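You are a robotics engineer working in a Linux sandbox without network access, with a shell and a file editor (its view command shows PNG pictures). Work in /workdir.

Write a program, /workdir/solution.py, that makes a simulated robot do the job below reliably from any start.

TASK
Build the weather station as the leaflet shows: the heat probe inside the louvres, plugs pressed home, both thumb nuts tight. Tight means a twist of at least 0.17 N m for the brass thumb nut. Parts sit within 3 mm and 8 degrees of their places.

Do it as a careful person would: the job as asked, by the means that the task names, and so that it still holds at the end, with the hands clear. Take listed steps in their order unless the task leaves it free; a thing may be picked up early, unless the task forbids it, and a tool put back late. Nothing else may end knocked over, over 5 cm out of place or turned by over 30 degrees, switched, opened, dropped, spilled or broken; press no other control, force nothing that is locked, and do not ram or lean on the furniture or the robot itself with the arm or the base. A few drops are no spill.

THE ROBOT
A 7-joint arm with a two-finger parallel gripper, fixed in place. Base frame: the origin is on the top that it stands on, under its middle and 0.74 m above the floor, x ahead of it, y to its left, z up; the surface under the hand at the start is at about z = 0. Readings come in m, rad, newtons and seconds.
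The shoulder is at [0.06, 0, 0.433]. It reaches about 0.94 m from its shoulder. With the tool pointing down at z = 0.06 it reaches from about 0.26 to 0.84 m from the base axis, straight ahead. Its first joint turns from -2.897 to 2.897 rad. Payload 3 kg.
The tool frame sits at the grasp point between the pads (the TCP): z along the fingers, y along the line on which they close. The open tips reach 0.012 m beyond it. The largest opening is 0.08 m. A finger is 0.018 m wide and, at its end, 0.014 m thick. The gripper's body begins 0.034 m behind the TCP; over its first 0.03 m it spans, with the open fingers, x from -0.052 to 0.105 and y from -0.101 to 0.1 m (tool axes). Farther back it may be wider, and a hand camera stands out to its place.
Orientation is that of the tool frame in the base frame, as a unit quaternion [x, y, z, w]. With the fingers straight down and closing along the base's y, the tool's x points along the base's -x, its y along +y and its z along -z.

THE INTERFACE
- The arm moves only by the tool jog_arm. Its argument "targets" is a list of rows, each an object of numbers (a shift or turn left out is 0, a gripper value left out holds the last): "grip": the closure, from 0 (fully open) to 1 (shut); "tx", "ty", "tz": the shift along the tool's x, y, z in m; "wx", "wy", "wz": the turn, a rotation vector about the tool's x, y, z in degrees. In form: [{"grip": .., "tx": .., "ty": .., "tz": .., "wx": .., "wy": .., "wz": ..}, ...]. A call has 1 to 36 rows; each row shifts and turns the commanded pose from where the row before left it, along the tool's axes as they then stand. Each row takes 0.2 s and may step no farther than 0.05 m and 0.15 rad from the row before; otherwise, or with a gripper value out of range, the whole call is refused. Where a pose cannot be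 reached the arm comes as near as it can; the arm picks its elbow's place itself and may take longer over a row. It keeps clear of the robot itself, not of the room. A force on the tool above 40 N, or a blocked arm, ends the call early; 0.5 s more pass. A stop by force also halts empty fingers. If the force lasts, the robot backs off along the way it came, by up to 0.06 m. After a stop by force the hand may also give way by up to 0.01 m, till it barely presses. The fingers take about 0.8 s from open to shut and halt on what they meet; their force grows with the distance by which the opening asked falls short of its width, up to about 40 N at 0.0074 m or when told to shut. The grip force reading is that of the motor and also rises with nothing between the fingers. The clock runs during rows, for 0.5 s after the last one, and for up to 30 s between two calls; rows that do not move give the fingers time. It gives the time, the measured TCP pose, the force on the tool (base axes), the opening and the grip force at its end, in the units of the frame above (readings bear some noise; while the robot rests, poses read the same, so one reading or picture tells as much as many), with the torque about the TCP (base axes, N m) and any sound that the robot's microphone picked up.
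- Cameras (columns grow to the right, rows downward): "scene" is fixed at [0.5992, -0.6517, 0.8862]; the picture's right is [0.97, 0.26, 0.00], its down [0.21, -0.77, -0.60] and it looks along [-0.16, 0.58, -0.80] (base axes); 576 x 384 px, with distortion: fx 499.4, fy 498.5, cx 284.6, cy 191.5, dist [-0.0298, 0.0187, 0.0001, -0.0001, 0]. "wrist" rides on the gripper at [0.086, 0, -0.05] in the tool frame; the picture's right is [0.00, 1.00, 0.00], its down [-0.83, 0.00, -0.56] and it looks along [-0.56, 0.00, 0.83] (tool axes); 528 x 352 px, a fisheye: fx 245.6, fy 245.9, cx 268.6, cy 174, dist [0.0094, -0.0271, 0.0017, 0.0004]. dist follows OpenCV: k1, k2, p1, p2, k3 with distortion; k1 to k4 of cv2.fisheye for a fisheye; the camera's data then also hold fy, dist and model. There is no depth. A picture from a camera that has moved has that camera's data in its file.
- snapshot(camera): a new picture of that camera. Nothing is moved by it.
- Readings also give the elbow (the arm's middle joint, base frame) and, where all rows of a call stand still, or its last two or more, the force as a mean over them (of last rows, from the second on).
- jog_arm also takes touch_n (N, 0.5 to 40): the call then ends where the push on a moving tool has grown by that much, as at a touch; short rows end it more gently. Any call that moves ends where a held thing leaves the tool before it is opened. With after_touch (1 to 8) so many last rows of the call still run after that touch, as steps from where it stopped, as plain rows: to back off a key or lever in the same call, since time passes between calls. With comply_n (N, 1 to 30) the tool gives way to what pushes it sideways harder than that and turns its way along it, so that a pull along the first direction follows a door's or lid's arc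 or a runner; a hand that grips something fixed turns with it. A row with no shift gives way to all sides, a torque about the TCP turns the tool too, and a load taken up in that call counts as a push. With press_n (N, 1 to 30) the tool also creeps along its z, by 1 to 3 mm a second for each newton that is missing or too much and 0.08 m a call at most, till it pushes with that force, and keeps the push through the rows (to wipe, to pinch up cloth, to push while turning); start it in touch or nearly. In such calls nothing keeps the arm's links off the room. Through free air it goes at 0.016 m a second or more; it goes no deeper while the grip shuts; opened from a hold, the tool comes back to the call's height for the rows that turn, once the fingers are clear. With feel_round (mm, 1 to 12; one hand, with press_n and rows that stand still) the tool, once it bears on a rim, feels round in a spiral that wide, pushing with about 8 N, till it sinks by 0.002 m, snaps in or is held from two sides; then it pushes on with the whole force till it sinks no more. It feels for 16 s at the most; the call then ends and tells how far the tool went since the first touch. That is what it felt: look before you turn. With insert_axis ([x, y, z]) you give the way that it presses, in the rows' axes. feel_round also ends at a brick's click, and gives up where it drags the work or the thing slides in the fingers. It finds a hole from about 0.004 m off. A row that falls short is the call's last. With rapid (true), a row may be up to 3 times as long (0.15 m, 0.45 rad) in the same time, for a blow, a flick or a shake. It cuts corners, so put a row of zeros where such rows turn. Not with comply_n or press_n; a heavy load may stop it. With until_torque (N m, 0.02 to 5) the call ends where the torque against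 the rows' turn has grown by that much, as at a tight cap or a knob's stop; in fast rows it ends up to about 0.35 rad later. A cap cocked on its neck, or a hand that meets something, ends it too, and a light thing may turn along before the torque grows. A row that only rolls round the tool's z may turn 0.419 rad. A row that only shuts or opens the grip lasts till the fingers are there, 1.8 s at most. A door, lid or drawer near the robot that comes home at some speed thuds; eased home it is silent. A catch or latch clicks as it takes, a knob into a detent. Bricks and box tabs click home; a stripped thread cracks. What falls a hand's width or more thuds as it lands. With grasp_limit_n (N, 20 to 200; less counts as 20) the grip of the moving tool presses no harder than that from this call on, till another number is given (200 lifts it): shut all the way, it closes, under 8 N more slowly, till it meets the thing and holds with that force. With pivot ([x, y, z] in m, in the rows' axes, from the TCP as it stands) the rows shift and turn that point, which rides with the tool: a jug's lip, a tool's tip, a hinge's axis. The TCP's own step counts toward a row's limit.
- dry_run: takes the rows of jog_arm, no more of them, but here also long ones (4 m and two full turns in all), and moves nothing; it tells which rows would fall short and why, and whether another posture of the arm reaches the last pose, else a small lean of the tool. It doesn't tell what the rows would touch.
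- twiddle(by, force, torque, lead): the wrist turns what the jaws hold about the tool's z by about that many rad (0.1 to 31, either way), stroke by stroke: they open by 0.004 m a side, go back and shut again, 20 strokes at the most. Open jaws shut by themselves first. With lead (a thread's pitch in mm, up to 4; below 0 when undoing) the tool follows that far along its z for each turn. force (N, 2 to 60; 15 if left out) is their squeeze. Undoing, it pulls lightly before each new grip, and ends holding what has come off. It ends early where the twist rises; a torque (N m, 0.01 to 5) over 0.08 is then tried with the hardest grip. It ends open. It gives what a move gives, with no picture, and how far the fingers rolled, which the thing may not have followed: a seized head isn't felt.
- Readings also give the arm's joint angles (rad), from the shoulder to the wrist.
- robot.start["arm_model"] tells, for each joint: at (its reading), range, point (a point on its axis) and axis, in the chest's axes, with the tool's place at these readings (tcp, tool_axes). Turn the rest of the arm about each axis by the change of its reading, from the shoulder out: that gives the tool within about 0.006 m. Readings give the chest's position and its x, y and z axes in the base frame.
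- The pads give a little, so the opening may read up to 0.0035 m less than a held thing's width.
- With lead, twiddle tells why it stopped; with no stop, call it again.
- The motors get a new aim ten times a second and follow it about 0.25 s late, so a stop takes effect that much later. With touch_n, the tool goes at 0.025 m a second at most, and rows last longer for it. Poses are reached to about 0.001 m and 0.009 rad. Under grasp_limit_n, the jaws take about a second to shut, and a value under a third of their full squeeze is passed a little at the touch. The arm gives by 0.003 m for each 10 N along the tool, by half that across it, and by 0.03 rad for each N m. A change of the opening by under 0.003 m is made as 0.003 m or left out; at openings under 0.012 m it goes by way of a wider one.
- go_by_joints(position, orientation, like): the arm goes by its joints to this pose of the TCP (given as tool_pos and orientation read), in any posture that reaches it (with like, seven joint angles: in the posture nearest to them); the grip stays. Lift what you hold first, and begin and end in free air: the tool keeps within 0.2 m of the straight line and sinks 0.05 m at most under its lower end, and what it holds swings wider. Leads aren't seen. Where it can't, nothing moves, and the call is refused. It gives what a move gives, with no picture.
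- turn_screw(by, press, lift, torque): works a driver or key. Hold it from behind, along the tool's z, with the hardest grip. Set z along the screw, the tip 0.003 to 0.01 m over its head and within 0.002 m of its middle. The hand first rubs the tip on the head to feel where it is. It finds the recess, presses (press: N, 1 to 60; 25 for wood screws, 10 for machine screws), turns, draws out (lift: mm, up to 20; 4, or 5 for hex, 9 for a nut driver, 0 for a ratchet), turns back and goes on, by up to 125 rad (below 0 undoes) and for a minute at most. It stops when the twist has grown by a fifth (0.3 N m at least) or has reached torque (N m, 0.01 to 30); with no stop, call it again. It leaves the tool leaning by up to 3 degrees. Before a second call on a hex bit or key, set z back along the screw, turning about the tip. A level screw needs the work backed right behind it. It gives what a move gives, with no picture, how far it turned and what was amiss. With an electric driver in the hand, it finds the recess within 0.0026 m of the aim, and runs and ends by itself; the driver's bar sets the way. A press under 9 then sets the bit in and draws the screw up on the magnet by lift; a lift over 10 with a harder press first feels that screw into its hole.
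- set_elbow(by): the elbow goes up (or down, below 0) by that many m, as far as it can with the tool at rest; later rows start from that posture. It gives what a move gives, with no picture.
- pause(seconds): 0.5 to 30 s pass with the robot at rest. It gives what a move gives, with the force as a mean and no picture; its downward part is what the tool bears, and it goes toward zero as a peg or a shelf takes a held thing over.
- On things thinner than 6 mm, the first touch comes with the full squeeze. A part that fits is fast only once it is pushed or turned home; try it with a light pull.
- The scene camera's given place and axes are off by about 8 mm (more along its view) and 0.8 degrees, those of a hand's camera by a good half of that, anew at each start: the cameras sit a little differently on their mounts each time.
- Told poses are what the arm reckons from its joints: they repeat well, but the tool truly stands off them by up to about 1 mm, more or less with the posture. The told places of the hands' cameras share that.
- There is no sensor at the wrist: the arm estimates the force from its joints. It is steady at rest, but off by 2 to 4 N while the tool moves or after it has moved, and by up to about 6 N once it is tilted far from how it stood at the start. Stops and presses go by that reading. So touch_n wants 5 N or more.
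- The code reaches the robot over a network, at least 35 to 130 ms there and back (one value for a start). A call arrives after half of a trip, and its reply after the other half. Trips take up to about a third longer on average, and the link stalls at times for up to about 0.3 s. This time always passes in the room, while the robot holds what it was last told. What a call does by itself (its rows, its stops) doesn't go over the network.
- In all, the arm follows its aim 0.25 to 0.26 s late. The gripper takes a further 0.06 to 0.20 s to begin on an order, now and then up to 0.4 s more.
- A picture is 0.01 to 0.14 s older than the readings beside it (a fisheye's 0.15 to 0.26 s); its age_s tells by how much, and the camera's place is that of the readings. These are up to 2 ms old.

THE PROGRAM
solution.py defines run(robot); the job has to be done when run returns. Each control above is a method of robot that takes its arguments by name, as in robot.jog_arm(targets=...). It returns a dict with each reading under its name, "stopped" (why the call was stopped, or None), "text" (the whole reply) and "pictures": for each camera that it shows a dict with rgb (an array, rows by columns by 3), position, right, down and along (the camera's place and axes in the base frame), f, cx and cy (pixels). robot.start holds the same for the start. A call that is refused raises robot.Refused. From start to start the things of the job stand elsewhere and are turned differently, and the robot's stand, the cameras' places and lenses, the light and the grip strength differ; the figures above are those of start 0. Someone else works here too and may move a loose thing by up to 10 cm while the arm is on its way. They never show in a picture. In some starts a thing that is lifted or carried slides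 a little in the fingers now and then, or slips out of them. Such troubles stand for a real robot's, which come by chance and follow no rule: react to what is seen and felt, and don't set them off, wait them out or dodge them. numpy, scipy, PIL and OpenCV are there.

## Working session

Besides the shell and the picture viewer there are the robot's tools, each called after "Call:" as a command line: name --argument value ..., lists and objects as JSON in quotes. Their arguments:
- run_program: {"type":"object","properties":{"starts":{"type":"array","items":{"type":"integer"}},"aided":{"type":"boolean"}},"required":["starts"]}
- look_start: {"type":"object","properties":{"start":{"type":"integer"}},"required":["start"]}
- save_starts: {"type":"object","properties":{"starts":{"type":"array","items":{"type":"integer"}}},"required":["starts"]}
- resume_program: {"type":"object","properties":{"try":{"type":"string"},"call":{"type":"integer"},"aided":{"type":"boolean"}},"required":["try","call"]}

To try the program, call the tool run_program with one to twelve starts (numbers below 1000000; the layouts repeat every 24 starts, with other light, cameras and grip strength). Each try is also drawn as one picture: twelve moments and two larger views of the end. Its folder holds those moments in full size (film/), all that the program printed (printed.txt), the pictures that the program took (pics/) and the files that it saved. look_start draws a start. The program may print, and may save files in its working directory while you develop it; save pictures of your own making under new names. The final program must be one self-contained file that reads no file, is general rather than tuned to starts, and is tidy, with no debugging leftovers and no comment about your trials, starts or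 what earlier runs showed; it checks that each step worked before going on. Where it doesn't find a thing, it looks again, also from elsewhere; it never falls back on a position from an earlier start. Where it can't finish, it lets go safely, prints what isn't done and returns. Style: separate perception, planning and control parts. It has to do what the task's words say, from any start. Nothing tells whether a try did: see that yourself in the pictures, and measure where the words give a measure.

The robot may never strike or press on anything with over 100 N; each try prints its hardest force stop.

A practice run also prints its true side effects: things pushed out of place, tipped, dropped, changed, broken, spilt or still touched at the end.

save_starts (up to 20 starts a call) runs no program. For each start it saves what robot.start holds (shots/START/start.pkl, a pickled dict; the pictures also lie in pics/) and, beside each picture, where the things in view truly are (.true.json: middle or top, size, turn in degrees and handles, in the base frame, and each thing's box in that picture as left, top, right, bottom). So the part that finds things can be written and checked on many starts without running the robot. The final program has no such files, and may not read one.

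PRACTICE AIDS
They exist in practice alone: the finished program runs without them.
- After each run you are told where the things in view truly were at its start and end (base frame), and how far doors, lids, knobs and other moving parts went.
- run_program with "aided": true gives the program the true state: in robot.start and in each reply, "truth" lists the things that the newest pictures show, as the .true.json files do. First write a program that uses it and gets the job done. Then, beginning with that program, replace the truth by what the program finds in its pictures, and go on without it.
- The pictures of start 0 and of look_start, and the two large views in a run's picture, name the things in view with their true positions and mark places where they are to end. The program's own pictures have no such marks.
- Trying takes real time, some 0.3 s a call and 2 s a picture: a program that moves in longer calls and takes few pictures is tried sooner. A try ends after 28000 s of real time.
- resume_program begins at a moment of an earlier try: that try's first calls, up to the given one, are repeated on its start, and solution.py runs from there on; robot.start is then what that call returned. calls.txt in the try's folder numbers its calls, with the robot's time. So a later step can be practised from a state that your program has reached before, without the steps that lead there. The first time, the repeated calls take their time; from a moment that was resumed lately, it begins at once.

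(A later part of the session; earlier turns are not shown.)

```bash
cd /workdir; cat src/s6_job.py
```

```text
# ======================================================================================
# The job
# ======================================================================================

SEARCH_ORDER = (ROOF, LOUVRE, CELL, PROBE, CROSS_ARM, SOLAR, LOGGER, VANE, NUT, CUP_WHEEL, AERIAL, SNIFFER, RADIO)
SURVEY_SPOTS = ((-0.24, 0.085), (0, 0.075), (0.25, 0.1), (0.23, -0.185), (0.03, -0.205), (-0.18, -0.165))
ALL_RESTS = ("upright", "stable", "leaning", "propped")
# For each try at a hole: the push (N) when feeling for it, a turn (degrees) and a shift (mm).
POKES = ((0, 0, 0, 0), (0, 0, 1.1, 0), (0, 0, -0.6, 1), (0, 0, -0.6, -1))
ENTRY_TRIES = ((12, 0, 0, 0), (15, 0, 0, 0), (18, 1, 1, 0.6), (18, -1, -1, 0.6), (18, 0, 0, -1.2))


class Bench:
    """What is known of the work place.  The base may slide, so the built parts' poses are kept in its frame."""

    def __init__(self, mat):
        self.mat, self.base, self.loose, self.built = mat, Thing(BASE, mat.pose @ BASE_ON_MAT), [], {}

    def built_parts(self):
        return [Thing(seat.kind, self.base.pose @ pose) for seat, pose in self.built.items()]

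    def station(self):
        """The base and all that is built on it, as one thing."""
        parts = [Thing(BASE, np.eye(4))] + [Thing(seat.kind, pose) for seat, pose in self.built.items()]
        return Thing(Kind("station", joined(parts)), self.base.pose)

    def around_station(self):
        return [Thing(HOLDERS, self.mat.pose)] + self.loose

    def things(self, *but):
        things = self.built_parts() + [self.base] + self.around_station()
        return [thing for thing in things if thing not in but and thing.kind not in but]

    def furniture(self):
        return [Thing(kind, self.mat.pose) for kind in (LEAFLET, BIN, SHIRT)] + [Thing(STAND, np.eye(4))]

    def room(self, *but):
        return Room(self.mat, self.furniture() + self.things(*but))

    def host_of(self, seat):
        return next(thing for thing in self.things() if thing.kind is seat.host)

    def goals_of(self, seat):
        """The poses in which a part sits as the leaflet shows.  The cell pack's print allows only one."""
        twins = seat.kind.twins[:1] if seat.kind is CELL else seat.kind.twins
        return [seat.pose_on(self.host_of(seat).pose) @ twin for twin in twins]

    def parkings_for(self, part):
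        return [seat for seat in PARKINGS
                if seat.kind is part.kind and not overlap(part.at(self.goals_of(seat)[0]), self.loose)]

    def add(self, seat, goal):
        if seat.host is HOLDERS:
            self.loose.append(Thing(seat.kind, goal))
        else:
            nearest = min(self.goals_of(seat), key=lambda pose: angle_between(pose, goal))
            self.built[seat] = inverse(self.base.pose) @ nearest

    def at_turn_of(self, seat):
        """The bench as it will be when the steps before this seat's are done."""
        bench, step = Bench(self.mat), SEATS.index(seat)
        bench.base = self.base
        bench.loose = [part for part in self.loose if part.kind in [seat.kind for seat in SEATS[step:]]]
        for earlier in SEATS[:step]:
            bench.add(earlier, bench.goals_of(earlier)[0])
        return bench

    def missing(self):
        known = [thing.kind for thing in self.things()]
        return [kind for kind in SEARCH_ORDER
                for _ in range(sum(seat.kind is kind for seat in SEATS) - known.count(kind))]


class Scout:
    """Takes the hand safely about the bench, and looks at things to keep the knowledge of the bench up to date."""

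    def __init__(self, arm):
        self.arm, self.camera, self.kinematics, self.bench = arm, arm.camera, arm.kinematics, None

    def picture(self):
        arm = self.arm
        return Picture(self.camera, arm.snapshot(), arm.tool, arm.gap, self.bench and self.bench.mat, arm.held)

    def go(self, tool, opening=None):
        """Moves through free air to the pose, if there is a way."""
        arm, room = self.arm, self.bench.room()
        arm.straighten()
        gaps = arm.gap, arm.gap if opening is None else opening
        route = plan_route(arm.tool, tool, arm.joints, gaps, arm.held, room, self.kinematics)
        if not route and self.kinematics.is_cramped(arm.joints):
            self.unfold()
            route = plan_route(arm.tool, tool, arm.joints, gaps, arm.held, room, self.kinematics)
        if route:
            arm.travel(route, 0.4 if len(route) == 2 else 0.65 if arm.held else 1, opening)
        return bool(route)

    def unfold(self):
        """Takes the arm by its joints to an easy posture.  The hand rises first for as long as the way is not free."""
        arm, room = self.arm, self.bench.room()
        for _ in range(6):
            escapes = plan_escapes(arm.tool, arm.joints, arm.gap, arm.held, room, self.kinematics)
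            log("escape", arm.tool[:3, 3], arm.joints)  #DEV
            if arm.tool[2, 3] > 0.09 and any(itertools.starmap(arm.swing_to, itertools.islice(escapes, 4))):
                return
            self.back_out(40 * MM)

    def back_out(self, distance=45 * MM):
        """Draws the hand away from what it has been at."""
        arm = self.arm
        way = plan_way_out(arm.tool, arm.gap, arm.held, self.bench.room())
        if way[2] < 0.999: log("way out", way)  #DEV
        arm.travel([shift(way * distance) @ arm.tool], 0.2)

    def get_clear(self):
        for _ in range(4):
            if self.bench.room().clearance(self.arm.tool, self.arm.gap, self.arm.held) < 10 * MM:
                self.back_out(35 * MM)

    def look(self, target, *views):
        """Pictures of the target from about these sides (swing, dip, distance), as far as they can be taken."""
        pictures = []
        for view in views:
            tools = plan_views(self.camera, target, *view, self.bench.room(), self.kinematics)
            if any(map(self.go, itertools.islice(tools, 6))):
                pictures.append(self.picture())
        return pictures

    def approach(self, tool, way, opening=None):
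        """Comes near a pose from this way, and gives the pictures taken en route; none if there is no way in.

        If a plate in the hand hides the station, one more picture is taken from farther aside.
        """
        arm, room, pictures = self.arm, self.bench.room(), []
        for aside in (30, 130):
            views = [shift(way * (75 + more) * MM) @ tool @ shift(-60 * MM, side * MM, 0)
                     for more in (0, 30, 60) for side in (aside, -aside)]
            views = [view for view in views if room.clearance(view, opening or arm.gap, arm.held) > 12 * MM]
            if any(self.go(view, opening) for view in views[:3]):
                pictures.append(self.picture())
            has_plate = arm.held and arm.held.kind in (LOUVRE, ROOF)
            if not has_plate or sum(sight.length for sight in sights_of(self.bench.station(), pictures)) > 500:
                break
            log("hidden", aside)  #DEV
        if any(self.go(shift(way * back * MM) @ tool, opening) for back in (45, 30)):
            return pictures + [self.picture()]
        return []

    def find_bench(self):
        """Looks down from high up, first at what seems to be the mat and then further around, until the base shows."""
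        arm, kinematics, pictures = self.arm, self.kinematics, [self.picture()]
        for bearing in (None, None, None, 0, 0.7, None, 0, -0.7, None):
            mat = find_mat(pictures)
            if mat and bearing is None:
                self.bench = Bench(mat)
                swing = wrap(heading_of(mat.pose) + np.pi / 2 - kinematics.bearing(mat.centre)) / DEG
                pictures += self.look(mat.centre, (swing, 75, 0.42))
            elif bearing is not None:
                over = shift(kinematics.shoulder * [1, 1, 0]) @ turn(Z * bearing) @ shift(0.42, 0, 0.38) @ DOWN
                arm.travel([placed(arm.tool, np.r_[arm.tool[:2, 3], 0.38]), over], 0.6)
                pictures.append(self.picture())
            mat = find_mat(pictures)
            base = mat and find_base(mat, [pictures[-1].renewed(mat)])
            log("base", base and likeness(base, [pictures[-1].renewed(mat)]), base and mmdeg(Bench(mat).base, base))  #DEV
            if base:
                middle = apply(base.pose @ inverse(BASE_ON_MAT), 0 * X)
                return Bench(mat.at(shift(middle * [1, 1, 0]) @ turn(Z * heading_of(base.pose))))
        raise Setback("the base was not found")

    def tour(self):
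        return [picture for spot in SURVEY_SPOTS
                for picture in self.look(apply(self.bench.mat.pose, np.r_[spot, 0]), (0, 80, 0.28))]

    def survey(self):
        """Finds the bench, calibrates the camera on the base and finds the parts."""
        self.bench = bench = self.find_bench()
        pictures = self.look(bench.base.centre, (0, 75, 0.27)) + self.tour()
        pictures += self.look(bench.base.centre - 0.03 * Z,
                              (-70, 56, 0.24), (20, 50, 0.24), (100, 70, 0.24), (170, 56, 0.24))
        base = calibrate(self.camera, bench.base, pictures)
        if not base:
            raise Setback("the base was not seen well enough")
        log("calib", len(pictures), mmdeg(self.camera.told_mount, self.camera.mount), mmdeg(bench.base, base))  #DEV
        bench.base = base.at(shift(base.pose[:3, 3]) @ turn(Z * heading_of(base.pose)))
        bench.mat = bench.mat.at(bench.base.pose @ inverse(BASE_ON_MAT))
        pictures = [picture.renewed(bench.mat) for picture in pictures]
        balance_colours(pictures[0])
        self.take_stock(pictures)

    def ballot(self, pictures, frame, half_size, **heights):
        ballot = Ballot(pictures, frame, half_size, **heights)
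        for thing in self.bench.things() + self.bench.furniture():
            ballot.strike_out(thing)
        return ballot

    def take_stock(self, pictures):
        """Finds all loose parts anew in pictures of the whole bench, and looks closer for those that are unclear."""
        if not pictures:
            raise Setback("there was no way to look at the bench")
        bench, hints = self.bench, {}
        bench.loose = []
        ballot = self.ballot(pictures, bench.mat.pose @ shift(0, -0.07, 0), (0.48, 0.37))
        for least in (SURE, BELIEVABLE):
            for kind in bench.missing():
                score, thing = find(kind, ballot, bench.things())
                if score < 0.72: log("find", least, kind.name, score, thing and vs_truth(thing))  #DEV
                hints[kind] = thing or bench.base
                if score > least:
                    bench.loose.append(thing)
                    ballot.strike_out(thing)
        for kind in bench.missing():
            self.hunt(kind, hints[kind].centre)

    def search(self, kind, place, distance, reach):
        """The merit and the best match of a part that lies in any way within this reach of a place, also on things."""
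        bench = self.bench
        pictures = self.look(place, (-50, 62, distance), (5, 90, distance), (60, 62, distance))
        frame, floors, finds = placed(bench.mat.pose, place * [1, 1, 0]), [0], [(0, None)]
        screen = [part for part in bench.built_parts() if part.kind in (LOUVRE, ROOF)]
        if screen and norm((screen[-1].centre - place)[:2]) < reach:
            floors.append(screen[-1].pose[2, 3] + 15 * MM - MAT_TOP)
        for floor in floors if pictures else ():
            ballot = self.ballot(pictures, frame, [reach + kind.shape.radius] * 2, lifts=4, floor=floor)
            finds.append(find(kind, ballot, bench.things(), ALL_RESTS))
        best = max(finds, key=lambda entry: entry[0]); log("search", kind.name, place, distance, best[0], best[1] and best[1].centre, best[1] and vs_truth(best[1])); show("search", best[1], pictures, bench.things(), Thing(kind, shift(place)))  #DEV
        return max(finds, key=lambda entry: entry[0])

    def hunt(self, kind, place):
        """Looks for a missing part around this place, then all over the table, and closely at each likely find."""
        spots = apply(self.bench.mat.pose, [(x, y, 0) for x in (-0.4, -0.14, 0.12, 0.38) for y in (-0.36, -0.11, 0.14)])
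        spots, finds, inspected = spots[spots[:, 0] > 0.2], [(BELIEVABLE, None)], []
        wide = [(spot, 0.26, 0.17) for spot in [place * [1, 1, 0]] + sorted(spots, key=lambda spot: norm(spot - place))]
        for spot, distance, reach in wide[:1] + [(place * [1, 1, 0], 0.15 + kind.shape.radius, 0.07)] + wide[1:]:
            score, thing = self.search(kind, spot, distance, reach)
            if score > BELIEVABLE or (score > 0.3 and all(norm(thing.centre - other) > 15 * MM for other in inspected)):
                inspected.append(thing.centre)
                finds.append(self.search(kind, thing.centre, 0.13 + kind.shape.radius, 0.04))
                if finds[-1][0] > np.clip(2 * BELIEVABLE + 0.08 - score, BELIEVABLE, SURE):
                    break
        thing = max(finds, key=lambda entry: entry[0])[1]
        if thing:
            self.bench.loose.append(thing)

    def inspect_panel(self, panel):
        """Looks under a lying solar panel from low angles, since its face hides the post from above."""
        pictures = self.look(panel.centre, (-80, 42, 0.18), (0, 42, 0.18), (80, 42, 0.18))
        score, seen = refine(panel, pictures, self.bench.things(panel)) if pictures else (0, None)
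        log("panel", score, seen and mmdeg(panel, seen))  #DEV
        if score > BELIEVABLE:
            panel.pose = seen.pose

    def track_station(self, pictures, roam=0):
        seen = pictures and follow_station(self.bench.station(), pictures, self.bench.around_station(), roam)
        if seen:
            self.bench.base = self.bench.base.at(seen.pose)
        return bool(seen)

    def find_station(self):
        """Looks at the station from a distance, in case it has been moved."""
        pictures = self.look(self.bench.base.centre, (0, 85, 0.3), (-50, 60, 0.27), (50, 60, 0.27))
        if not pictures:
            self.unfold()
        if not any(self.track_station(pictures, roam) for roam in (8, 25, 60)):
            raise Setback("the station was not found")

    def locate_seat(self, seat, goal, pictures):
        """Corrects a goal pose by close pictures of the station and of the part that bears the seat."""
        bench = self.bench
        on_host = inverse(bench.host_of(seat).pose) @ goal
        if seat.host is not HOLDERS and not (self.track_station(pictures) or self.track_station(pictures, 6)):
            raise Setback("the station is not where it was")
        host = bench.host_of(seat)
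        if seat.host is not BASE:
            host = measure_host(host, pictures, bench.things(seat.host))
            log("host", likeness(host, pictures, bench.things(seat.host))[0], mmdeg(bench.host_of(seat), host))  #DEV
        show("host", Thing(seat.kind, host.pose @ on_host), pictures, bench.things(seat.host), host)  #DEV
        return host.pose @ Thing(seat.kind, seat.pose_on(np.eye(4))).twin_near(on_host)
< truncated lines 279-363 >
...t in bench.loose):
            self.scout.hunt(seat.kind, self.arm.tool[:3, 3])
        parts = [part for part in bench.loose if part.kind is seat.kind]
        if not parts:
            raise Setback("it was not found")
        if seat.kind is SOLAR and tilt_of(parts[0].pose) > 8 * DEG:
            self.scout.inspect_panel(parts[0])
        options = []
        for part in sorted(parts, key=lambda part: abs(kinematics.distance(part.centre) - 0.45)):
            if any(take.cost < 2.2 for take in options):
                break
            part.pose, room = part.levelled().pose, bench.room(part)
            takes = plan_takes(part, room, kinematics)
            options += plan_transfers(takes, seat, bench.goals_of(seat), room, kinematics)
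            if min((take.cost for take in options), default=np.inf) > 4.5:
                detours = plan_tumbles(takes or plan_takes(part, room, kinematics, rough=True))
                for parking in bench.parkings_for(part):
                    detours += plan_transfers(takes, parking, bench.goals_of(parking)[::3], room, kinematics)
                extra = 0.7 * len(self.tried_grips) + least_transfer_cost(seat, bench.goals_of(seat), room, kinematics)
                options += [replace(take, cost=take.cost + extra) for take in detours]
        for neighbour in sorted(bench.loose, key=lambda other: norm(other.centre - parts[0].centre))[1:4]:
            if not options and plan_takes(parts[0], bench.room(parts[0], neighbour), kinematics, rough=True):
                options = plan_tumbles(plan_takes(neighbour, bench.room(neighbour), kinematics))
        log("plan", len(options))  #DEV
        bound_for = self.take(options).seat
        if bound_for is not seat:
            if bound_for:
                self.put(bound_for)
            else:
                self.set_down()
            raise Setback("it lay awkwardly")

    def take(self, takes):
        """Takes a part in the best of these ways that is unlike those tried before."""
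        def cost(take):
            return take.cost + sum(norm(take.tool[:3, 3] - tool[:3, 3]) < 3 * MM
                                   and angle_between(take.tool, tool) < 0.45 for tool in self.tried_grips)

        arm, scout, bench, pictures = self.arm, self.scout, self.bench, []
        for _ in range(min(len(takes), 6)):
            take = min(takes, key=cost)
            pictures = scout.approach(take.tool, -take.tool[:3, 2], take.opening)
            if pictures:
                break
            self.tried_grips.append(take.tool)
        if not pictures:
            raise Setback("there is no way to it")
        log("take", describe(take))  #DEV
        part = take.part
        self.confirm(part, pictures)
        if bench.room(part).crowding(take.tool, take.opening, -take.tool[:3, 2], -MM) == np.inf:
            raise Setback("there is no room for the hand")
        self.tried_grips.append(take.tool)
        if not (arm.creep(take.tool @ shift(0, 0, -28 * MM), 5 * MM) and arm.creep(take.tool)):
            if norm(arm.tool[:3, 3] - take.tool[:3, 3]) > 3 * MM:
                raise Setback("the hand touched something")
            arm.glide(shift(Z * MM) @ arm.tool)
        self.confirm(part, pictures + [scout.picture()])
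        arm.settle(placed(arm.aim, np.r_[take.tool[:2, 3], max(take.tool[2, 3], arm.tool[2, 3] - 0.5 * MM)]))
        held = centred(part.at(inverse(arm.tool) @ part.pose), take.grasp)
        arm.set_gap(0)
        log("shut", arm.gap / MM)  #DEV
        if not (3 * MM if take.grasp.rough else take.grasp.width - 4 * MM) < arm.gap < take.grasp.width + 2 * MM:
            arm.let_go(take.opening)
            raise Setback("the grip missed")
        bench.loose.remove(part)
        arm.held = held
        lifted = shift(Z * 15 * MM) @ arm.tool
        arm.travel([lifted, shift(20 * MM * plan_way_out(lifted, arm.gap, held, bench.room())) @ lifted], 0.15)
        if not (take.grasp.rough or scout.locate_held([scout.picture()])):
            self.set_down()
            raise Setback("it lay wrongly in the fingers")
        return take

    def confirm(self, part, pictures):
        """Corrects a loose part's pose by close pictures.  It is a setback if that upsets the plan."""
        others = self.bench.things(part)
        score, seen = refine(part, pictures, others)
        log("seen", score, likeness(seen, pictures[-1:], others)[0], mmdeg(part, seen), vs_truth(seen)); show("AB", seen, pictures, others)  #DEV
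        if score < 0.45 or likeness(seen, pictures[-1:], others)[0] < 0.2:
            self.bench.loose.remove(part)
            self.scout.get_clear()
            self.scout.hunt(part.kind, part.centre)
            raise Setback("it was not where it had been")
        before, part.pose = part.pose, seen.twin_near(part.pose)
        if part.kind is CELL:
            part.pose = read_print(part, pictures).pose
        if angle_between(before, part.pose) > 15 * DEG or norm(part.centre - part.at(before).centre) > 10 * MM:
            raise Setback("it lay otherwise than it had seemed")

    def set_down(self):
        """Lays the held part on a free spot, and looks how it has come to lie."""
        arm, scout, gap = self.arm, self.scout, self.arm.gap + RELEASE
        tool = next((tool for tool in plan_set_downs(arm.held, gap, self.bench.room(), self.kinematics)
                     if scout.go(shift(Z * 35 * MM) @ tool)), None)
        if tool is None:
            raise Setback("there is no place to lay it")
        arm.creep(tool)
        part = arm.held.at(arm.tool @ arm.held.pose)
        log("set down", tilt_of(part.pose) / DEG, height_over_ground(part, self.bench.mat) / MM, lean_of(tool) / DEG)  #DEV
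        self.bench.loose.append(part)
        arm.let_go(gap)
        scout.back_out(60 * MM)
        self.bench.loose.remove(part)
        scout.hunt(part.kind, part.centre)

    def choose_goal(self, seat, goals):
        """The goal pose that suits the present grip best.  If none does, the part is laid down to be taken anew."""
        pairs = [(goal @ inverse(self.arm.held.pose), self.arm.gap + RELEASE) for goal in goals]
        costs = seating_costs(seat, pairs, self.bench.room(), self.kinematics, -1.5 * MM)
        if costs.min() == np.inf:
            self.scout.get_clear()
            self.set_down()
            raise Setback("it could not be put in as it was held")
        return goals[costs.argmin()]

    def enter(self, seat):
        """Brings the held part into its socket or onto its rods, and gives its goal pose.

        Where it lands on the rim it feels for the hole.  If that fails, it is lifted, measured anew and moved a little.
        A round plug swivels in the pads all too easily, so it first only pokes, and its pin's taper leads it in.
        A part that lands too early has slid down in the fingers by that much.
        """
        def tool_at(height, twist=0, x=0, y=0):
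            return shift(x * MM, y * MM, height) @ goal @ turn(Z * twist * DEG) @ inverse(arm.held.pose)

        def is_in():
            pose = inverse(goal) @ arm.tool @ arm.held.pose
            log("poke", pose[:3, 3] / MM, tilt_of(pose) / DEG)  #DEV
            in_line = norm(pose[:2, 3]) < (5 if seat.host is BASE else 7) * MM and tilt_of(pose) < 12 * DEG
            return arm.snaps > snaps or (in_line and pose[2, 3] < max(entry - 4 * MM, 3.6 * MM))

        arm, scout, entry, snaps = self.arm, self.scout, seat.entry * MM, self.arm.snaps
        goal = self.choose_goal(seat, self.bench.goals_of(seat))
        pictures = scout.approach(tool_at(entry), Z)
        if not pictures:
            self.set_down()
            raise Setback("there was no way to its place")
        scout.locate_held(pictures)
        goal = self.choose_goal(seat, [scout.locate_seat(seat, goal, pictures)])
        for force, *nudge in (POKES if seat.plug and seat.kind.is_round else ()) + ENTRY_TRIES:
            arm.travel([tool_at(entry + 12 * MM)], 0.2)
            pictures.append(scout.picture())
            scout.locate_held(pictures[-1:])
            goal = self.choose_goal(seat, [scout.locate_seat(seat, goal, pictures)])
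            lowest, step, pictures = -2 * MM, 1.2 * MM, []
            if seat.kind is LOUVRE:
                lowest, step = self.bench.room().shortfall(tool_at(0), arm.gap + RELEASE, entry), 4 * MM
            if not arm.sink_to(tool_at(entry + 3 * MM, *nudge)):
                slide = arm.tool[2, 3] - tool_at(entry)[2, 3]
                log("EARLY", slide / MM)  #DEV
                arm.held = arm.held.at(shift(-slide * arm.tool[2, :3]) @ arm.held.pose)
                continue
            arm.creep(tool_at(entry - (8 if entry > 20 * MM else 5) * MM, *nudge), MM)
            if not force and not is_in() and arm.tool[2, 3] < tool_at(entry)[2, 3]:
                arm.push(WEDGE_PUSH, tool_at(entry - 5 * MM)[2, 3])
            if force and not is_in() and seat.kind is not LOUVRE:
                log("feel")  #DEV
                arm.feel_for_hole(force)
                if arm.snaps == snaps:
                    picture = scout.picture()
                    scout.locate_held([picture])
                    with suppress(Setback):
                        goal = scout.locate_seat(seat, goal, [picture])
            if is_in():
                if arm.snaps == snaps:
                    arm.creep(placed(arm.tool, np.r_[arm.tool[:2, 3], tool_at(lowest)[2, 3]]), step)
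                is_in()  #DEV
                return goal
            arm.glide(shift(Z * 10 * MM) @ arm.tool)
        raise Setback("it did not go in")

    def put(self, seat):
        """Puts the held part in its seat, presses it home and lets go."""
        arm, snaps = self.arm, self.arm.snaps
        goal = self.enter(seat)
        if seat.kind not in (LOUVRE, NUT) and arm.snaps == snaps:
            arm.push(PLUG_PUSH if seat.plug else SEATING_PUSH, (goal @ inverse(arm.held.pose))[2, 3] - 5 * MM)
        self.bench.add(seat, goal)
        arm.let_go(arm.gap + RELEASE)
        self.scout.back_out()

    def press_home(self, part):
        """Presses on a plug's top with the shut fingers, for when it has slid in the grip instead of snapping in."""
        arm = self.arm
        for tool in plan_presses(part, self.bench.room(part.kind), self.kinematics)[:6]:
            if self.scout.go(shift(Z * 25 * MM) @ tool, 0):
                if not arm.creep(shift(-Z * 3 * MM) @ tool, 1.5 * MM):
                    arm.push(PLUG_PUSH, tool[2, 3] - 5 * MM)
                return self.scout.back_out()

    def mount(self, seat, snaps):
        """Gets a part into its seat.  A plug is home once the count of snaps has risen; other parts are looked at."""
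        arm, scout, bench = self.arm, self.scout, self.bench
        if arm.held and arm.held.kind is not seat.kind:
            self.set_down()
        if seat not in bench.built:
            if not arm.held:
                self.fetch(seat)
            provoke(self, seat)  #DEV
            self.put(seat)
        if seat.plug and arm.snaps == snaps:
            self.press_home(bench.built_parts()[-1])
        if seat.plug and OPT.get("check"): scout.is_seated(seat, [scout.picture()])  #DEV
        if seat.kind is NUT:
            seated = self.tighten(seat)
        else:
            seated = arm.snaps > snaps if seat.plug else scout.is_seated(seat, [scout.picture()])
        if not seated:
            bench.loose.append(Thing(seat.kind, bench.base.pose @ bench.built.pop(seat)))
            raise Setback("it did not sit right")

    def tighten(self, seat):
        """Runs a nut down its rod until it sits on the roof and takes the twist; False if it is not there."""
        def grip(heading, lift=0):
            return seat.pose_on(bench.base.pose) @ shift(Z * (FINGERTIP + 6 * MM + lift)) @ turn(Z * heading) @ DOWN

        arm, scout, bench, twists, height = self.arm, self.scout, self.bench, [], np.inf
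        sweeps = np.array([[0], [np.pi]]) + [-NUT_SWEEP / 2, NUT_SWEEP / 2]
        strains = self.kinematics.strains([grip(heading) for heading in sweeps.ravel()], bench.room())
        sweep = sweeps[strains.reshape(2, 2).max(1).argmin()]
        for _ in range(9):
            nut = scout.locate_nut(seat, [grip(heading, 25 * MM) for heading in sweep])
            former, height = height, bench.built[seat][2, 3] - seat.at[2] * MM
            if not nut or (height < 3 * MM and is_tight(twists)):
                return bool(nut)
            runs_free = height > 3 * MM or height < former - 0.4 * MM
            strokes = min(int((height - 0.8 * MM) / THREAD_LEAD / NUT_SWEEP) // 3 * 3, 15) if runs_free else 0
            lift = np.clip(height - strokes * NUT_SWEEP * THREAD_LEAD, 0, 3 * MM) * (strokes > 0)
            start = placed(grip(sweep[1]), np.r_[nut.pose[:2, 3], grip(0, lift)[2, 3]])
            if not scout.go(shift(Z * 20 * MM) @ start, NUT_GAP):
                raise Setback("there is no way to the nut")
            arm.travel([start], 0.12)
            for number in range(strokes // 3 if strokes > 0 else 7):
                if number:
                    arm.wind_back(start)
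                if strokes > 0:
                    arm.spin_nut(3)
                else:
                    twists.append(arm.twist_nut(TWIST_LIMITS[bool(twists) and twists[-1][0] > TIGHT]))
                if is_tight(twists):
                    break
            arm.travel([shift(Z * 25 * MM) @ arm.tool], 0.2)
        raise Setback("the nut did not get tight")

    def build(self):
        if not restore(self):  #DEV
            self.insist(self.scout.survey)
        for seat in SEATS:
            if seat in self.bench.built: continue  #DEV
            checkpoint(self, seat)  #DEV
            self.tried_grips = []
            for late_seat in SEATS[-2:] if seat.kind is ROOF else ():
                with suppress(Setback):
                    self.insist(self.bring_near, late_seat, attempts=5)
            self.insist(self.mount, seat, self.arm.snaps)
            self.done.append(seat)

    def withdraw(self):
        """Lays down what is still held, if need be right where it is, and takes the hand up and away."""
        arm, scout = self.arm, self.scout
        scout.get_clear()
        if arm.held:
            with suppress(Setback):
                self.set_down()
        if arm.held:
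            arm.creep(placed(arm.tool, arm.tool[:3, 3] * [1, 1, 0]))
            arm.let_go(arm.gap + RELEASE)
            scout.back_out()
        scout.look(self.bench.base.centre, (0, 60, 0.36))


def run(robot):
    builder = Builder(robot)
    try:
        builder.build()
    except Setback as setback:
        print(f"Stopped, because {setback}.")
    if builder.bench:
        with suppress(Setback):
            builder.insist(builder.withdraw, attempts=4)
    undone = [seat.kind.name for seat in SEATS if seat not in builder.done]
    print("Not done: " + ", ".join(undone) + "." if undone else "The weather station is built.")
```

```bash
cd /workdir; sed -n 276,366p src/s6_job.py
```

```text
            log("host", likeness(host, pictures, bench.things(seat.host))[0], mmdeg(bench.host_of(seat), host))  #DEV
        show("host", Thing(seat.kind, host.pose @ on_host), pictures, bench.things(seat.host), host)  #DEV
        return host.pose @ Thing(seat.kind, seat.pose_on(np.eye(4))).twin_near(on_host)

    def locate_held(self, pictures):
        """Corrects the held part's pose in the hand, and tells whether it showed there."""
        score, held = measure_held(self.arm.held, pictures, self.arm.gap)
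        if score > 0.25:
            self.arm.held = held
        return score > 0.25

    def locate_nut(self, seat, views):
        """The nut last put on, as seen from these tool poses, or None.  The station is found anew without it."""
        bench, pictures = self.bench, [self.picture() for view in views if self.go(view, NUT_GAP)]
        if not pictures:
            raise Setback("there is no way to the nut")
        for roam in (0, 8):
            if roam:
                pictures += self.look(bench.built_parts()[-1].centre, (-45, 55, 0.18), (45, 55, 0.18))
            known = bench.built.pop(seat)
            self.track_station(pictures, roam)
            nut = measure_nut(Thing(NUT, seat.pose_on(bench.base.pose)), pictures, bench.things())
            bench.built[seat] = inverse(bench.base.pose) @ nut.pose if nut else known
            if nut:
                return nut
        return None

    def is_seated(self, seat, pictures):
        """Whether a part that was let go shows in its seat; in doubt it is looked at from the sides."""
        bench = self.bench
        for views in ((), ((-45, 50, 0.19), (45, 50, 0.19))):
            pictures = pictures + self.look(bench.built_parts()[-1].centre, *views)
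            self.track_station(pictures)
            part, others = bench.built_parts()[-1], bench.built_parts()[:-1] + [bench.base]
            seen = fit(part, pictures, doubt(0.7, 0.7) if views else doubt(0.4, 0.4), others, (3, 2))
            score = likeness(seen, pictures, others)[0]
            log("after", score, mmdeg(part, seen), vs_truth(part)); show("after", seen, pictures, others)  #DEV
            if score > (0.33 if views else 0.45) and norm(seen.centre - part.centre) < 3 * MM:
                return True
        return False


class Builder:
    """Carries out the leaflet's steps, checks each one and tries again after setbacks."""

    def __init__(self, robot):
        self.arm = Arm(robot)
        self.scout, self.kinematics = Scout(self.arm), self.arm.kinematics
        self.tried_grips, self.done = [], []

    @property
    def bench(self):
        return self.scout.bench

    def insist(self, step, *arguments, attempts=18):
        """Runs a step until it ends without a setback."""
        for attempt in range(attempts):
            try:
                if attempt and self.bench:
                    self.recover(attempt)
                return step(*arguments)
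            except Setback as setback:
                log("SETBACK", setback)  #DEV
                if attempt == attempts - 1:
                    raise setback

    def recover(self, setbacks):
        """Gets the hand clear; when setbacks pile up, it also checks that things are where they are thought to be."""
        self.scout.get_clear()
        if setbacks % 2 == 0 and (self.bench.loose or self.bench.built):
            self.scout.find_station()
            if setbacks % 6 == 0 and not self.arm.held:
                self.scout.take_stock(self.scout.tour())

    def bring_near(self, seat):
        """Moves a far part to a handy spot if the station will stand in the arm's way by the time of its step."""
        later = self.bench.at_turn_of(seat)
        for part in later.loose:
            if part.kind is seat.kind and self.kinematics.distance(part.centre) > 0.65:
                if sum(take.cost < 3.5 for take in plan_takes(part, later.room(part), self.kinematics)) < 8:
                    self.take(plan_tumbles(plan_takes(part, self.bench.room(part), self.kinematics)))
        if self.arm.held:
            self.set_down()

    def fetch(self, seat):
        """Takes a part for the seat.  If it lies too awkwardly for that, it or a neighbour is first laid out anew."""
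        bench, kinematics = self.bench, self.kinematics
        if all(part.kind is not seat.kind for part in bench.loose):
            self.scout.hunt(seat.kind, self.arm.tool[:3, 3])
        parts = [part for part in bench.loose if part.kind is seat.kind]
        if not parts:
```

```bash
cd /workdir; cat src/s5_*.py
```

```text
# ======================================================================================
# Control
# ======================================================================================

WIDEST = 80 * MM
GIVE = 0.2 * MM
TOUCH, SEATING_PUSH, WEDGE_PUSH, PLUG_PUSH, NUT_PUSH = 7.0, 8.0, 10.0, 31.0, 8.0
TIGHT, TWIST_LIMITS, TWIST_NOISE = 0.17, (0.3, 0.42), 0.1
NUT_GAP, NUT_SWEEP = 33 * MM, 84 * DEG


def row_of(step):
    values = np.r_[step[:3, 3], rotvec_of(step) / DEG].round(6)
    return {name: float(value) for name, value in zip(("tx", "ty", "tz", "wx", "wy", "wz"), values) if value}


def closure_of(gap):
    return float(np.clip(1 - gap / WIDEST, 0, 1))


def is_tight(strokes):
    """Whether a nut has taken the twist that counts as tight in three long strokes or in six short ones."""
    angles = [angle for twist, angle in strokes if twist > TIGHT]
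    return len(angles) >= (3 if sum(angles) > 140 * DEG else 6)


class Arm:
    """Moves the robot.  Keeps the latest readings, the pose last asked for and, in the tool's frame, its load."""

    def __init__(self, robot):
        self.robot, self.reading, self.held, self.snaps = robot, robot.start, None, 0
        self.aim = self.tool
        self.kinematics = Kinematics(robot.start)
        self.camera = Camera(robot.start["pictures"]["wrist"], self.tool)

    @property
    def tool(self):
        return placed(turn(Rotation.from_quat(self.reading["orientation"]).as_rotvec()), self.reading["tool_pos"])

    @property
    def joints(self):
        return np.array(self.reading["joint angles"])

    @property
    def gap(self):
        return self.reading["finger_gap"]

    @property
    def force(self):
        return np.array(self.reading.get("mean force", self.reading["ft_force"]))

    def snapshot(self):
        return self.robot.snapshot(camera="wrist")["pictures"]["wrist"]

    def straighten(self):
        """Raises the elbow when it has drifted to one side, which it does over many moves."""
        if abs(self.joints[2]) > 0.8:
            log("elbow", self.joints, self.reading.get("elbow")); before = self.tool  #DEV
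            with suppress(self.robot.Refused):
                self.reading = self.robot.set_elbow(by=0.2)
            log("elbow", self.joints, self.reading.get("elbow"), mmdeg(before, self.tool))  #DEV

    def swing_to(self, pose, posture):
        """Goes by the joints to this pose in this posture, and tells whether the robot did."""
        try:
            self.reading = self.robot.go_by_joints(position=pose[:3, 3].tolist(), like=posture.tolist(),
                                                   orientation=Rotation.from_matrix(pose[:3, :3]).as_quat().tolist())
        except self.robot.Refused:
            return False
        self.aim = self.tool
        return self.jog([], 2)

    def jog(self, steps, still=0, opening=None, opening_row=0, **options):
        """Takes the aim through these poses, one to a row, and tells whether all rows ran."""
        rows = [row_of(inverse(a) @ b) for a, b in zip([self.aim] + steps, steps)] + [{} for _ in range(still)]
        if opening is not None:
            rows[opening_row]["grip"] = closure_of(opening)
        self.aim = steps[-1] if steps else self.aim
        return self.send(rows, **options)

    def send(self, rows, **options):
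        """Runs the rows, listens for snaps and notices when the load is lost.  Tells whether all rows ran."""
        for first in range(0, len(rows), 36):
            try:
                self.reading = self.robot.jog_arm(targets=rows[first:first + 36], **options)
            except self.robot.Refused as refusal:
                raise Setback(f"a move was refused ({refusal})") from refusal
            stopped = self.reading["stopped"]
            self.snaps += any(line.startswith("heard") and "snap" in line for line in self.reading["text"].splitlines())
            if stopped and "changed by" not in stopped and "it sank" not in stopped and "torque" not in stopped: log("stopped", stopped[:75])  #DEV
            if stopped and "left the tool" in stopped:
                self.reading = self.robot.pause(seconds=1)
            if self.held and self.gap < 2.5 * MM:
                self.held = None
                raise Setback("it slipped out of the fingers")
            if stopped:
                self.aim = self.tool
                return False
        return True

    def travel(self, poses, pace=1.0, opening=None):
        """Goes through free air and makes up for what the arm falls short.

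        It pauses at the first and the last corner so as not to cut them, and the gap changes after the first.
        """
        for _ in range(3):
            self.aim = self.tool
            first, rest = (even_steps(leg, pace * 45 * MM, pace * 0.14)
                           for leg in ([self.aim, poses[0]], poses[:1] + poses[:-1] + poses[-2:]))
            if not self.jog(first + rest, 2, opening, len(first) + 1):
                raise Setback("a move was stopped")
            poses, pace, miss = poses[-1:], 0.3, norm(self.tool[:3, 3] - poses[-1][:3, 3])
            if miss > 25 * MM:
                raise Setback("the arm fell short")
            if miss < 2 * MM and (opening is None or abs(self.gap - opening) < 3 * MM):
                break

    def glide(self, pose, step=5 * MM):
        """Goes straight and slowly to a pose close by."""
        self.aim = self.tool
        if not self.jog(even_steps([self.aim, pose], step, 0.05), 1):
            raise Setback("a move was stopped")

    def settle(self, pose):
        """Brings the tool exactly to a pose that it has almost reached."""
        for _ in range(3):
            if norm(self.tool[:3, 3] - pose[:3, 3]) < 0.3 * MM and angle_between(self.tool, pose) < 0.3 * DEG:
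                break
            self.glide(pose)

    def sink_to(self, pose):
        """Comes down on the pose in stages, which takes up the joints' slack, and tells whether the way was free."""
        limit = max(self.force[2], 0) + SEATING_PUSH
        for height in (6, 2, 0):
            self.glide(shift(Z * height * MM) @ pose)
            if self.force[2] > limit:
                return False
        return True

    def creep(self, pose, step=3 * MM, touch=TOUCH):
        """Goes slowly toward the pose, and tells whether it got there without touching anything."""
        self.aim = self.tool
        return self.jog(even_steps([self.aim, pose], step, 0.05), 2, touch_n=touch)

    def feel_for_hole(self, force):
        """Slides the held part round on the rim that it bears on, and presses with this force where it sinks."""
        self.jog([], 8, press_n=force, feel_round=4, insert_axis=[float(value) for value in -self.tool[2, :3]])
        self.aim = self.tool

    def push(self, limit, floor):
        """Presses down by small steps until a snap, until this force or down to this height, and eases off again."""
        snaps = self.snaps
        for _ in range(30):
            if self.snaps > snaps or self.force[2] > limit or self.tool[2, 3] < floor:
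                break
            self.jog([shift(-Z * 1.1 * MM) @ self.aim], 2)
            log("  s", f"{(self.tool[2, 3] - floor) / MM - 5:.1f}/{self.force[2]:.0f}")  #DEV
        for _ in range(2):
            if self.force[2] > 4:
                self.jog([shift(Z * GIVE * self.force[2]) @ self.aim], 2)

    def set_gap(self, gap):
        self.jog([], 1, gap)

    def let_go(self, gap):
        self.held = None
        for _ in range(3):
            self.set_gap(gap)
            if self.gap > gap - 2 * MM:
                return
        raise Setback("the fingers did not open")

    def wind_back(self, start):
        """Takes the open fingers back to where a stroke starts; they rise first, as a stroke leaves them low."""
        self.travel([placed(self.tool, start[:3, 3] + Z * MM), start])

    def spin_nut(self, strokes):
        """Runs a free nut down by up to three quick strokes, bearing down on it so that the station stays put."""
        angles = np.array([0.28, 0.28, 0.28, 0.15, 0.01]) * NUT_SWEEP
        rows = [row for gap, sense in ((0, 1), (NUT_GAP, -1))
                for row in [{"grip": closure_of(gap)}] + [row_of(turn(Z * sense * angle)) for angle in angles]]
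        self.send(rows * strokes, press_n=NUT_PUSH)
        if self.gap < NUT_GAP - 2 * MM:
            self.let_go(NUT_GAP)

    def twist_nut(self, limit):
        """Grips a nut, turns it slowly for one stroke or up to this twist, and opens.  Gives twist and angle."""
        self.set_gap(0)
        start, gripped = self.tool, self.gap > NUT_GAP / 2
        if gripped:
            self.send([{}] + [row_of(turn(Z * NUT_SWEEP / 12))] * 12, until_torque=limit, press_n=NUT_PUSH)
        limited, loaded = "torque" in (self.reading["stopped"] or ""), self.reading["moment"][2]
        self.let_go(NUT_GAP)
        if not gripped:
            raise Setback("the fingers missed the nut")
        log("  st", f"{loaded - self.reading['moment'][2]:.2f}@{split_turn(self.tool)[0] / DEG:.0f}" + "!" * limited)  #DEV
        twist = limit - TWIST_NOISE if limited else loaded - self.reading["moment"][2]
        return twist, angle_between(start, self.tool)
```

View /workdir/runs/025_start192/film.png

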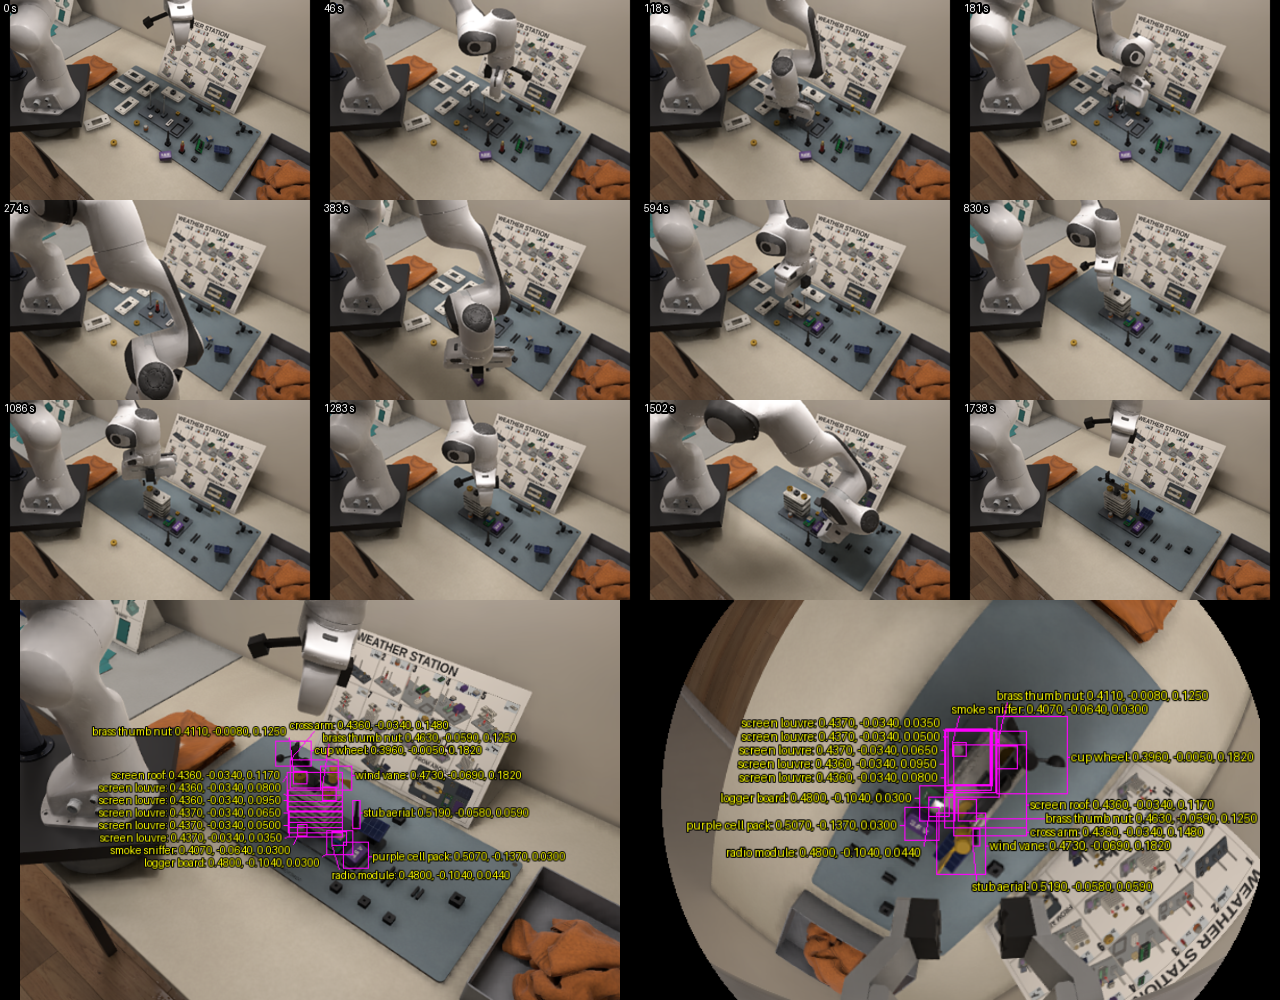

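```bash
cd /workdir; awk '$2>330 && $2<470' runs/025_start192/calls.txt | tr '\n' ';'; echo; cat sv.py; ls runs/025_start192/pics | grep png | awk -F_ '$1>150 && $1<260' | tr '\n' ' '; echo; tail -130 runs/025_start211/calls.txt | awk '{printf "%s %s %s; ", $1,$2,substr($4,1,4)}'; tail -3 runs/025_start192/calls.txt
```

```text
157 332.1 s jog_arm;158 332.2 s snapshot;159 334.4 s jog_arm;160 337.4 s jog_arm;161 337.5 s snapshot;162 338.9 s jog_arm;163 339.9 s jog_arm;164 341.0 s jog_arm;165 342.9 s jog_arm;166 345.6 s jog_arm;167 345.7 s snapshot;168 353.9 s jog_arm;169 357.4 s jog_arm;170 358.4 s jog_arm;171 361.0 s jog_arm;172 366.6 s jog_arm;173 366.7 s snapshot;174 370.2 s jog_arm;175 370.5 s snapshot;176 374.0 s jog_arm;177 374.1 s snapshot;178 383.1 s jog_arm;179 383.2 s snapshot;180 386.8 s jog_arm;181 386.9 s snapshot;182 390.4 s jog_arm;183 390.5 s snapshot;184 398.9 s jog_arm;185 399.1 s snapshot;186 401.5 s jog_arm;187 401.6 s snapshot;188 403.8 s jog_arm;189 406.8 s jog_arm;190 406.9 s snapshot;191 408.3 s jog_arm;192 409.4 s jog_arm;193 410.4 s jog_arm;194 412.1 s jog_arm;195 414.8 s jog_arm;196 414.9 s snapshot;197 420.6 s jog_arm;198 420.7 s snapshot;199 423.0 s jog_arm;200 423.1 s snapshot;201 426.0 s jog_arm;202 426.1 s snapshot;203 427.7 s jog_arm;204 428.8 s jog_arm;205 429.8 s jog_arm;206 432.6 s jog_arm;207 434.3 s jog_arm;208 435.6 s jog_arm;209 436.8 s jog_arm;210 438.0 s jog_arm;211 439.2 s jog_arm;212 440.7 s jog_arm;213 442.9 s jog_arm;214 444.3 s jog_arm;215 444.4 s snapshot;216 453.7 s jog_arm;217 453.8 s snapshot;218 456.5 s jog_arm;219 456.6 s snapshot;220 458.8 s jog_arm;221 461.8 s jog_arm;222 461.9 s snapshot;223 463.2 s jog_arm;224 464.3 s jog_arm;225 465.3 s jog_arm;226 466.3 s jog_arm;227 468.9 s jog_arm;228 469.1 s snapshot;
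"""sv.py RUN START a b [size cols]: overlays of 'show' marks"""
from dv import *
R=Run(int(sys.argv[1]),int(sys.argv[2])); a,b=int(sys.argv[3]),int(sys.argv[4]); size=int(sys.argv[5]) if len(sys.argv)>5 else 300; ims=[]
for m in R.shows:
    if a<=m[1]<=b and (len(sys.argv)<8 or m[2] in sys.argv[7:]):
        t,P,O,H=R.shown(m)
        for p,e in zip(P,m[4]):
            if t: ims.append(label(overlay(p,[t],O,size,pad=25),f'{m[1]} {m[2]} p{e[0]}'))
print(len(ims)); grid(ims[:24],int(sys.argv[6]) if len(sys.argv)>6 else 4,s=1,gam=1)
151_wrist.png 158_wrist.png 160_wrist.png 162_wrist.png 164_wrist.png 183_wrist.png 185_wrist.png 188_wrist.png 195_wrist.png 202_wrist.png 204_wrist.png 206_wrist.png 209_wrist.png 211_wrist.png 213_wrist.png 215_wrist.png 217_wrist.png 221_wrist.png 227_wrist.png 229_wrist.png 231_wrist.png 234_wrist.png 247_wrist.png 250_wrist.png 252_wrist.png 255_wrist.png 
719 1550.6 jog_; 720 1552.0 jog_; 721 1552.0 snap; 722 1554.5 jog_; 723 1556.0 jog_; 724 1556.1 snap; 725 1558.9 jog_; 726 1559.0 snap; 727 1561.0 jog_; 728 1562.0 jog_; 729 1562.9 jog_; 730 1565.7 jog_; 731 1568.3 jog_; 732 1569.4 jog_; 733 1570.6 jog_; 734 1571.8 jog_; 735 1572.9 jog_; 736 1574.1 jog_; 737 1575.3 jog_; 738 1576.5 jog_; 739 1577.6 jog_; 740 1578.8 jog_; 741 1580.4 jog_; 742 1582.6 jog_; 743 1584.0 jog_; 744 1587.3 jog_; 745 1592.1 jog_; 746 1594.3 jog_; 747 1605.9 jog_; 748 1606.0 snap; 749 1608.5 jog_; 750 1608.6 snap; 751 1611.7 jog_; 752 1611.8 snap; 753 1615.2 jog_; 754 1615.3 snap; 755 1618.7 jog_; 756 1618.8 snap; 757 1627.9 jog_; 758 1628.0 snap; 759 1631.2 jog_; 760 1631.2 snap; 761 1634.5 jog_; 762 1634.5 snap; 763 1640.9 jog_; 764 1640.9 snap; 765 1644.4 jog_; 766 1644.4 snap; 767 1647.9 jog_; 768 1647.9 snap; 769 1654.9 jog_; 770 1654.9 snap; 771 1658.4 jog_;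 772 1658.4 snap; 773 1662.0 jog_; 774 1662.1 snap; 775 1666.8 jog_; 776 1666.9 snap; 777 1670.4 jog_; 778 1670.4 snap; 779 1675.3 jog_; 780 1675.3 snap; 781 1708.7 jog_; 782 1708.8 snap; 783 1712.2 jog_; 784 1712.3 snap; 785 1717.1 jog_; 786 1717.1 snap; 787 1750.5 jog_; 788 1750.6 snap; 789 1754.0 jog_; 790 1754.1 snap; 791 1758.9 jog_; 792 1759.0 snap; 793 1764.6 jog_; 794 1764.6 snap; 795 1767.7 jog_; 796 1767.7 snap; 797 1770.6 jog_; 798 1770.7 snap; 799 1773.7 jog_; 800 1773.8 snap; 801 1776.6 jog_; 802 1776.7 snap; 803 1779.5 jog_; 804 1779.6 snap; 805 1812.3 jog_; 806 1812.4 snap; 807 1815.8 jog_; 808 1815.9 snap; 809 1820.8 jog_; 810 1820.9 snap; 811 1854.2 jog_; 812 1854.3 snap; 813 1857.7 jog_; 814 1857.8 snap; 815 1862.6 jog_; 816 1862.7 snap; 817 1896.1 jog_; 818 1896.1 snap; 819 1899.5 jog_; 820 1899.6 snap; 821 1904.4 jog_; 822 1904.5 snap; 823 1910.1 jog_; 824 1910.1 snap; 825 1913.2 jog_; 826 1913.2 snap; 827 1916.1 jog_; 828 1916.1 snap; 829 1919.1 jog_; 830 1919.2 snap; 831 1922.0 jog_; 832 1922.1 snap; 833 1925.0 jog_; 834 1925.0 snap; 835 1957.8 jog_; 836 1957.9 snap; 837 1961.3 jog_; 838 1961.4 snap; 839 1966.2 jog_; 840 1966.3 snap; 841 1999.6 jog_; 842 1999.7 snap; 843 2003.1 jog_; 844 2003.2 snap; 845 2008.1 jog_; 846 2008.2 snap; 847 2041.5 jog_; 848 2041.6 snap; 822 1735.0 s snapshot
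823 1738.2 s jog_arm
824 1738.3 s snapshot
```

```bash
cd /workdir; cat runs/025_start192/pics/215_wrist.json; cat > pv.py <<'E'
"""pv.py RUN START ids.. : crops of a final run's pictures -> v/a.png"""
import sys, json, numpy as np, cv2
run, start = sys.argv[1:3]; args = sys.argv[3:]
opt = dict(a.split('=') for a in args if '=' in a); ids = [a for a in args if '=' not in a]
box = eval(opt.get('box', '(150,110,390,350)')); s = float(opt.get('s', 1.7)); cols = int(opt.get('cols', 3)); ims = []
for i in ids:
    im = cv2.imread(f'runs/{run}_start{start}/pics/{int(i):03d}_wrist.png')[box[1]:box[3], box[0]:box[2]]
    im = (255 * (cv2.resize(im, None, fx=s, fy=s, interpolation=cv2.INTER_CUBIC) / 255.) ** float(opt.get('gam', 0.6))).astype(np.uint8)
    cv2.putText(im, i, (5, 18), 0, 0.6, (0, 255, 255), 2); ims.append(im)
while len(ims) % cols: ims.append(ims[0] * 0)
cv2.imwrite('v/' + opt.get('o', 'a') + '.png', np.vstack([np.hstack(ims[k:k + cols]) for k in range(0, len(ims), cols)]))
E
python pv.py 025 192 215 217 221 227 229 231 234 247 250; ls runs/025_start211/pics | grep png | awk -F_ '$1>740{printf "%s ", $1}'; sed -n 690,722p runs/025_start211/calls.txt | tr '\n' ';'
```

```text
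{"position": [0.4842, -0.3262, 0.1353], "right": [-0.4804, 0.877, -0.0038], "down": [0.8732, 0.4779, -0.0949], "along": [-0.0814, -0.049, -0.9954], "f": 245.6, "cx": 268.6, "cy": 174.0, "fy": 245.9, "dist": [0.0094, -0.0271, 0.0017, 0.0004], "model": "fisheye", "age_s": 0.192}742 744 746 753 763 765 768 774 778 781 783 806 808 810 812 814 816 818 820 822 824 826 828 830 832 834 836 839 841 843 845 847 849 851 854 856 858 860 862 864 866 868 870 872 875 877 879 881 883 885 887 889 891 893 895 898 900 902 904 906 908 910 690 1483.4 s snapshot;691 1485.2 s jog_arm;692 1486.1 s jog_arm;693 1487.1 s jog_arm;694 1489.7 s jog_arm;695 1507.4 s jog_arm;696 1507.5 s snapshot;697 1509.5 s jog_arm;698 1510.7 s jog_arm;699 1511.8 s jog_arm;700 1513.0 s jog_arm;701 1514.2 s jog_arm;702 1515.6 s jog_arm;703 1517.8 s jog_arm;704 1519.1 s jog_arm;705 1531.2 s jog_arm;706 1531.2 s snapshot;707 1533.8 s jog_arm;708 1533.9 s snapshot;709 1535.9 s jog_arm;710 1538.8 s jog_arm;711 1538.9 s snapshot;712 1540.1 s jog_arm;713 1541.1 s jog_arm;714 1542.0 s jog_arm;715 1543.0 s jog_arm;716 1545.6 s jog_arm;717 1545.7 s snapshot;718 1549.2 s jog_arm;719 1550.6 s jog_arm;720 1552.0 s jog_arm;721 1552.0 s snapshot;722 1554.5 s jog_arm;
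```

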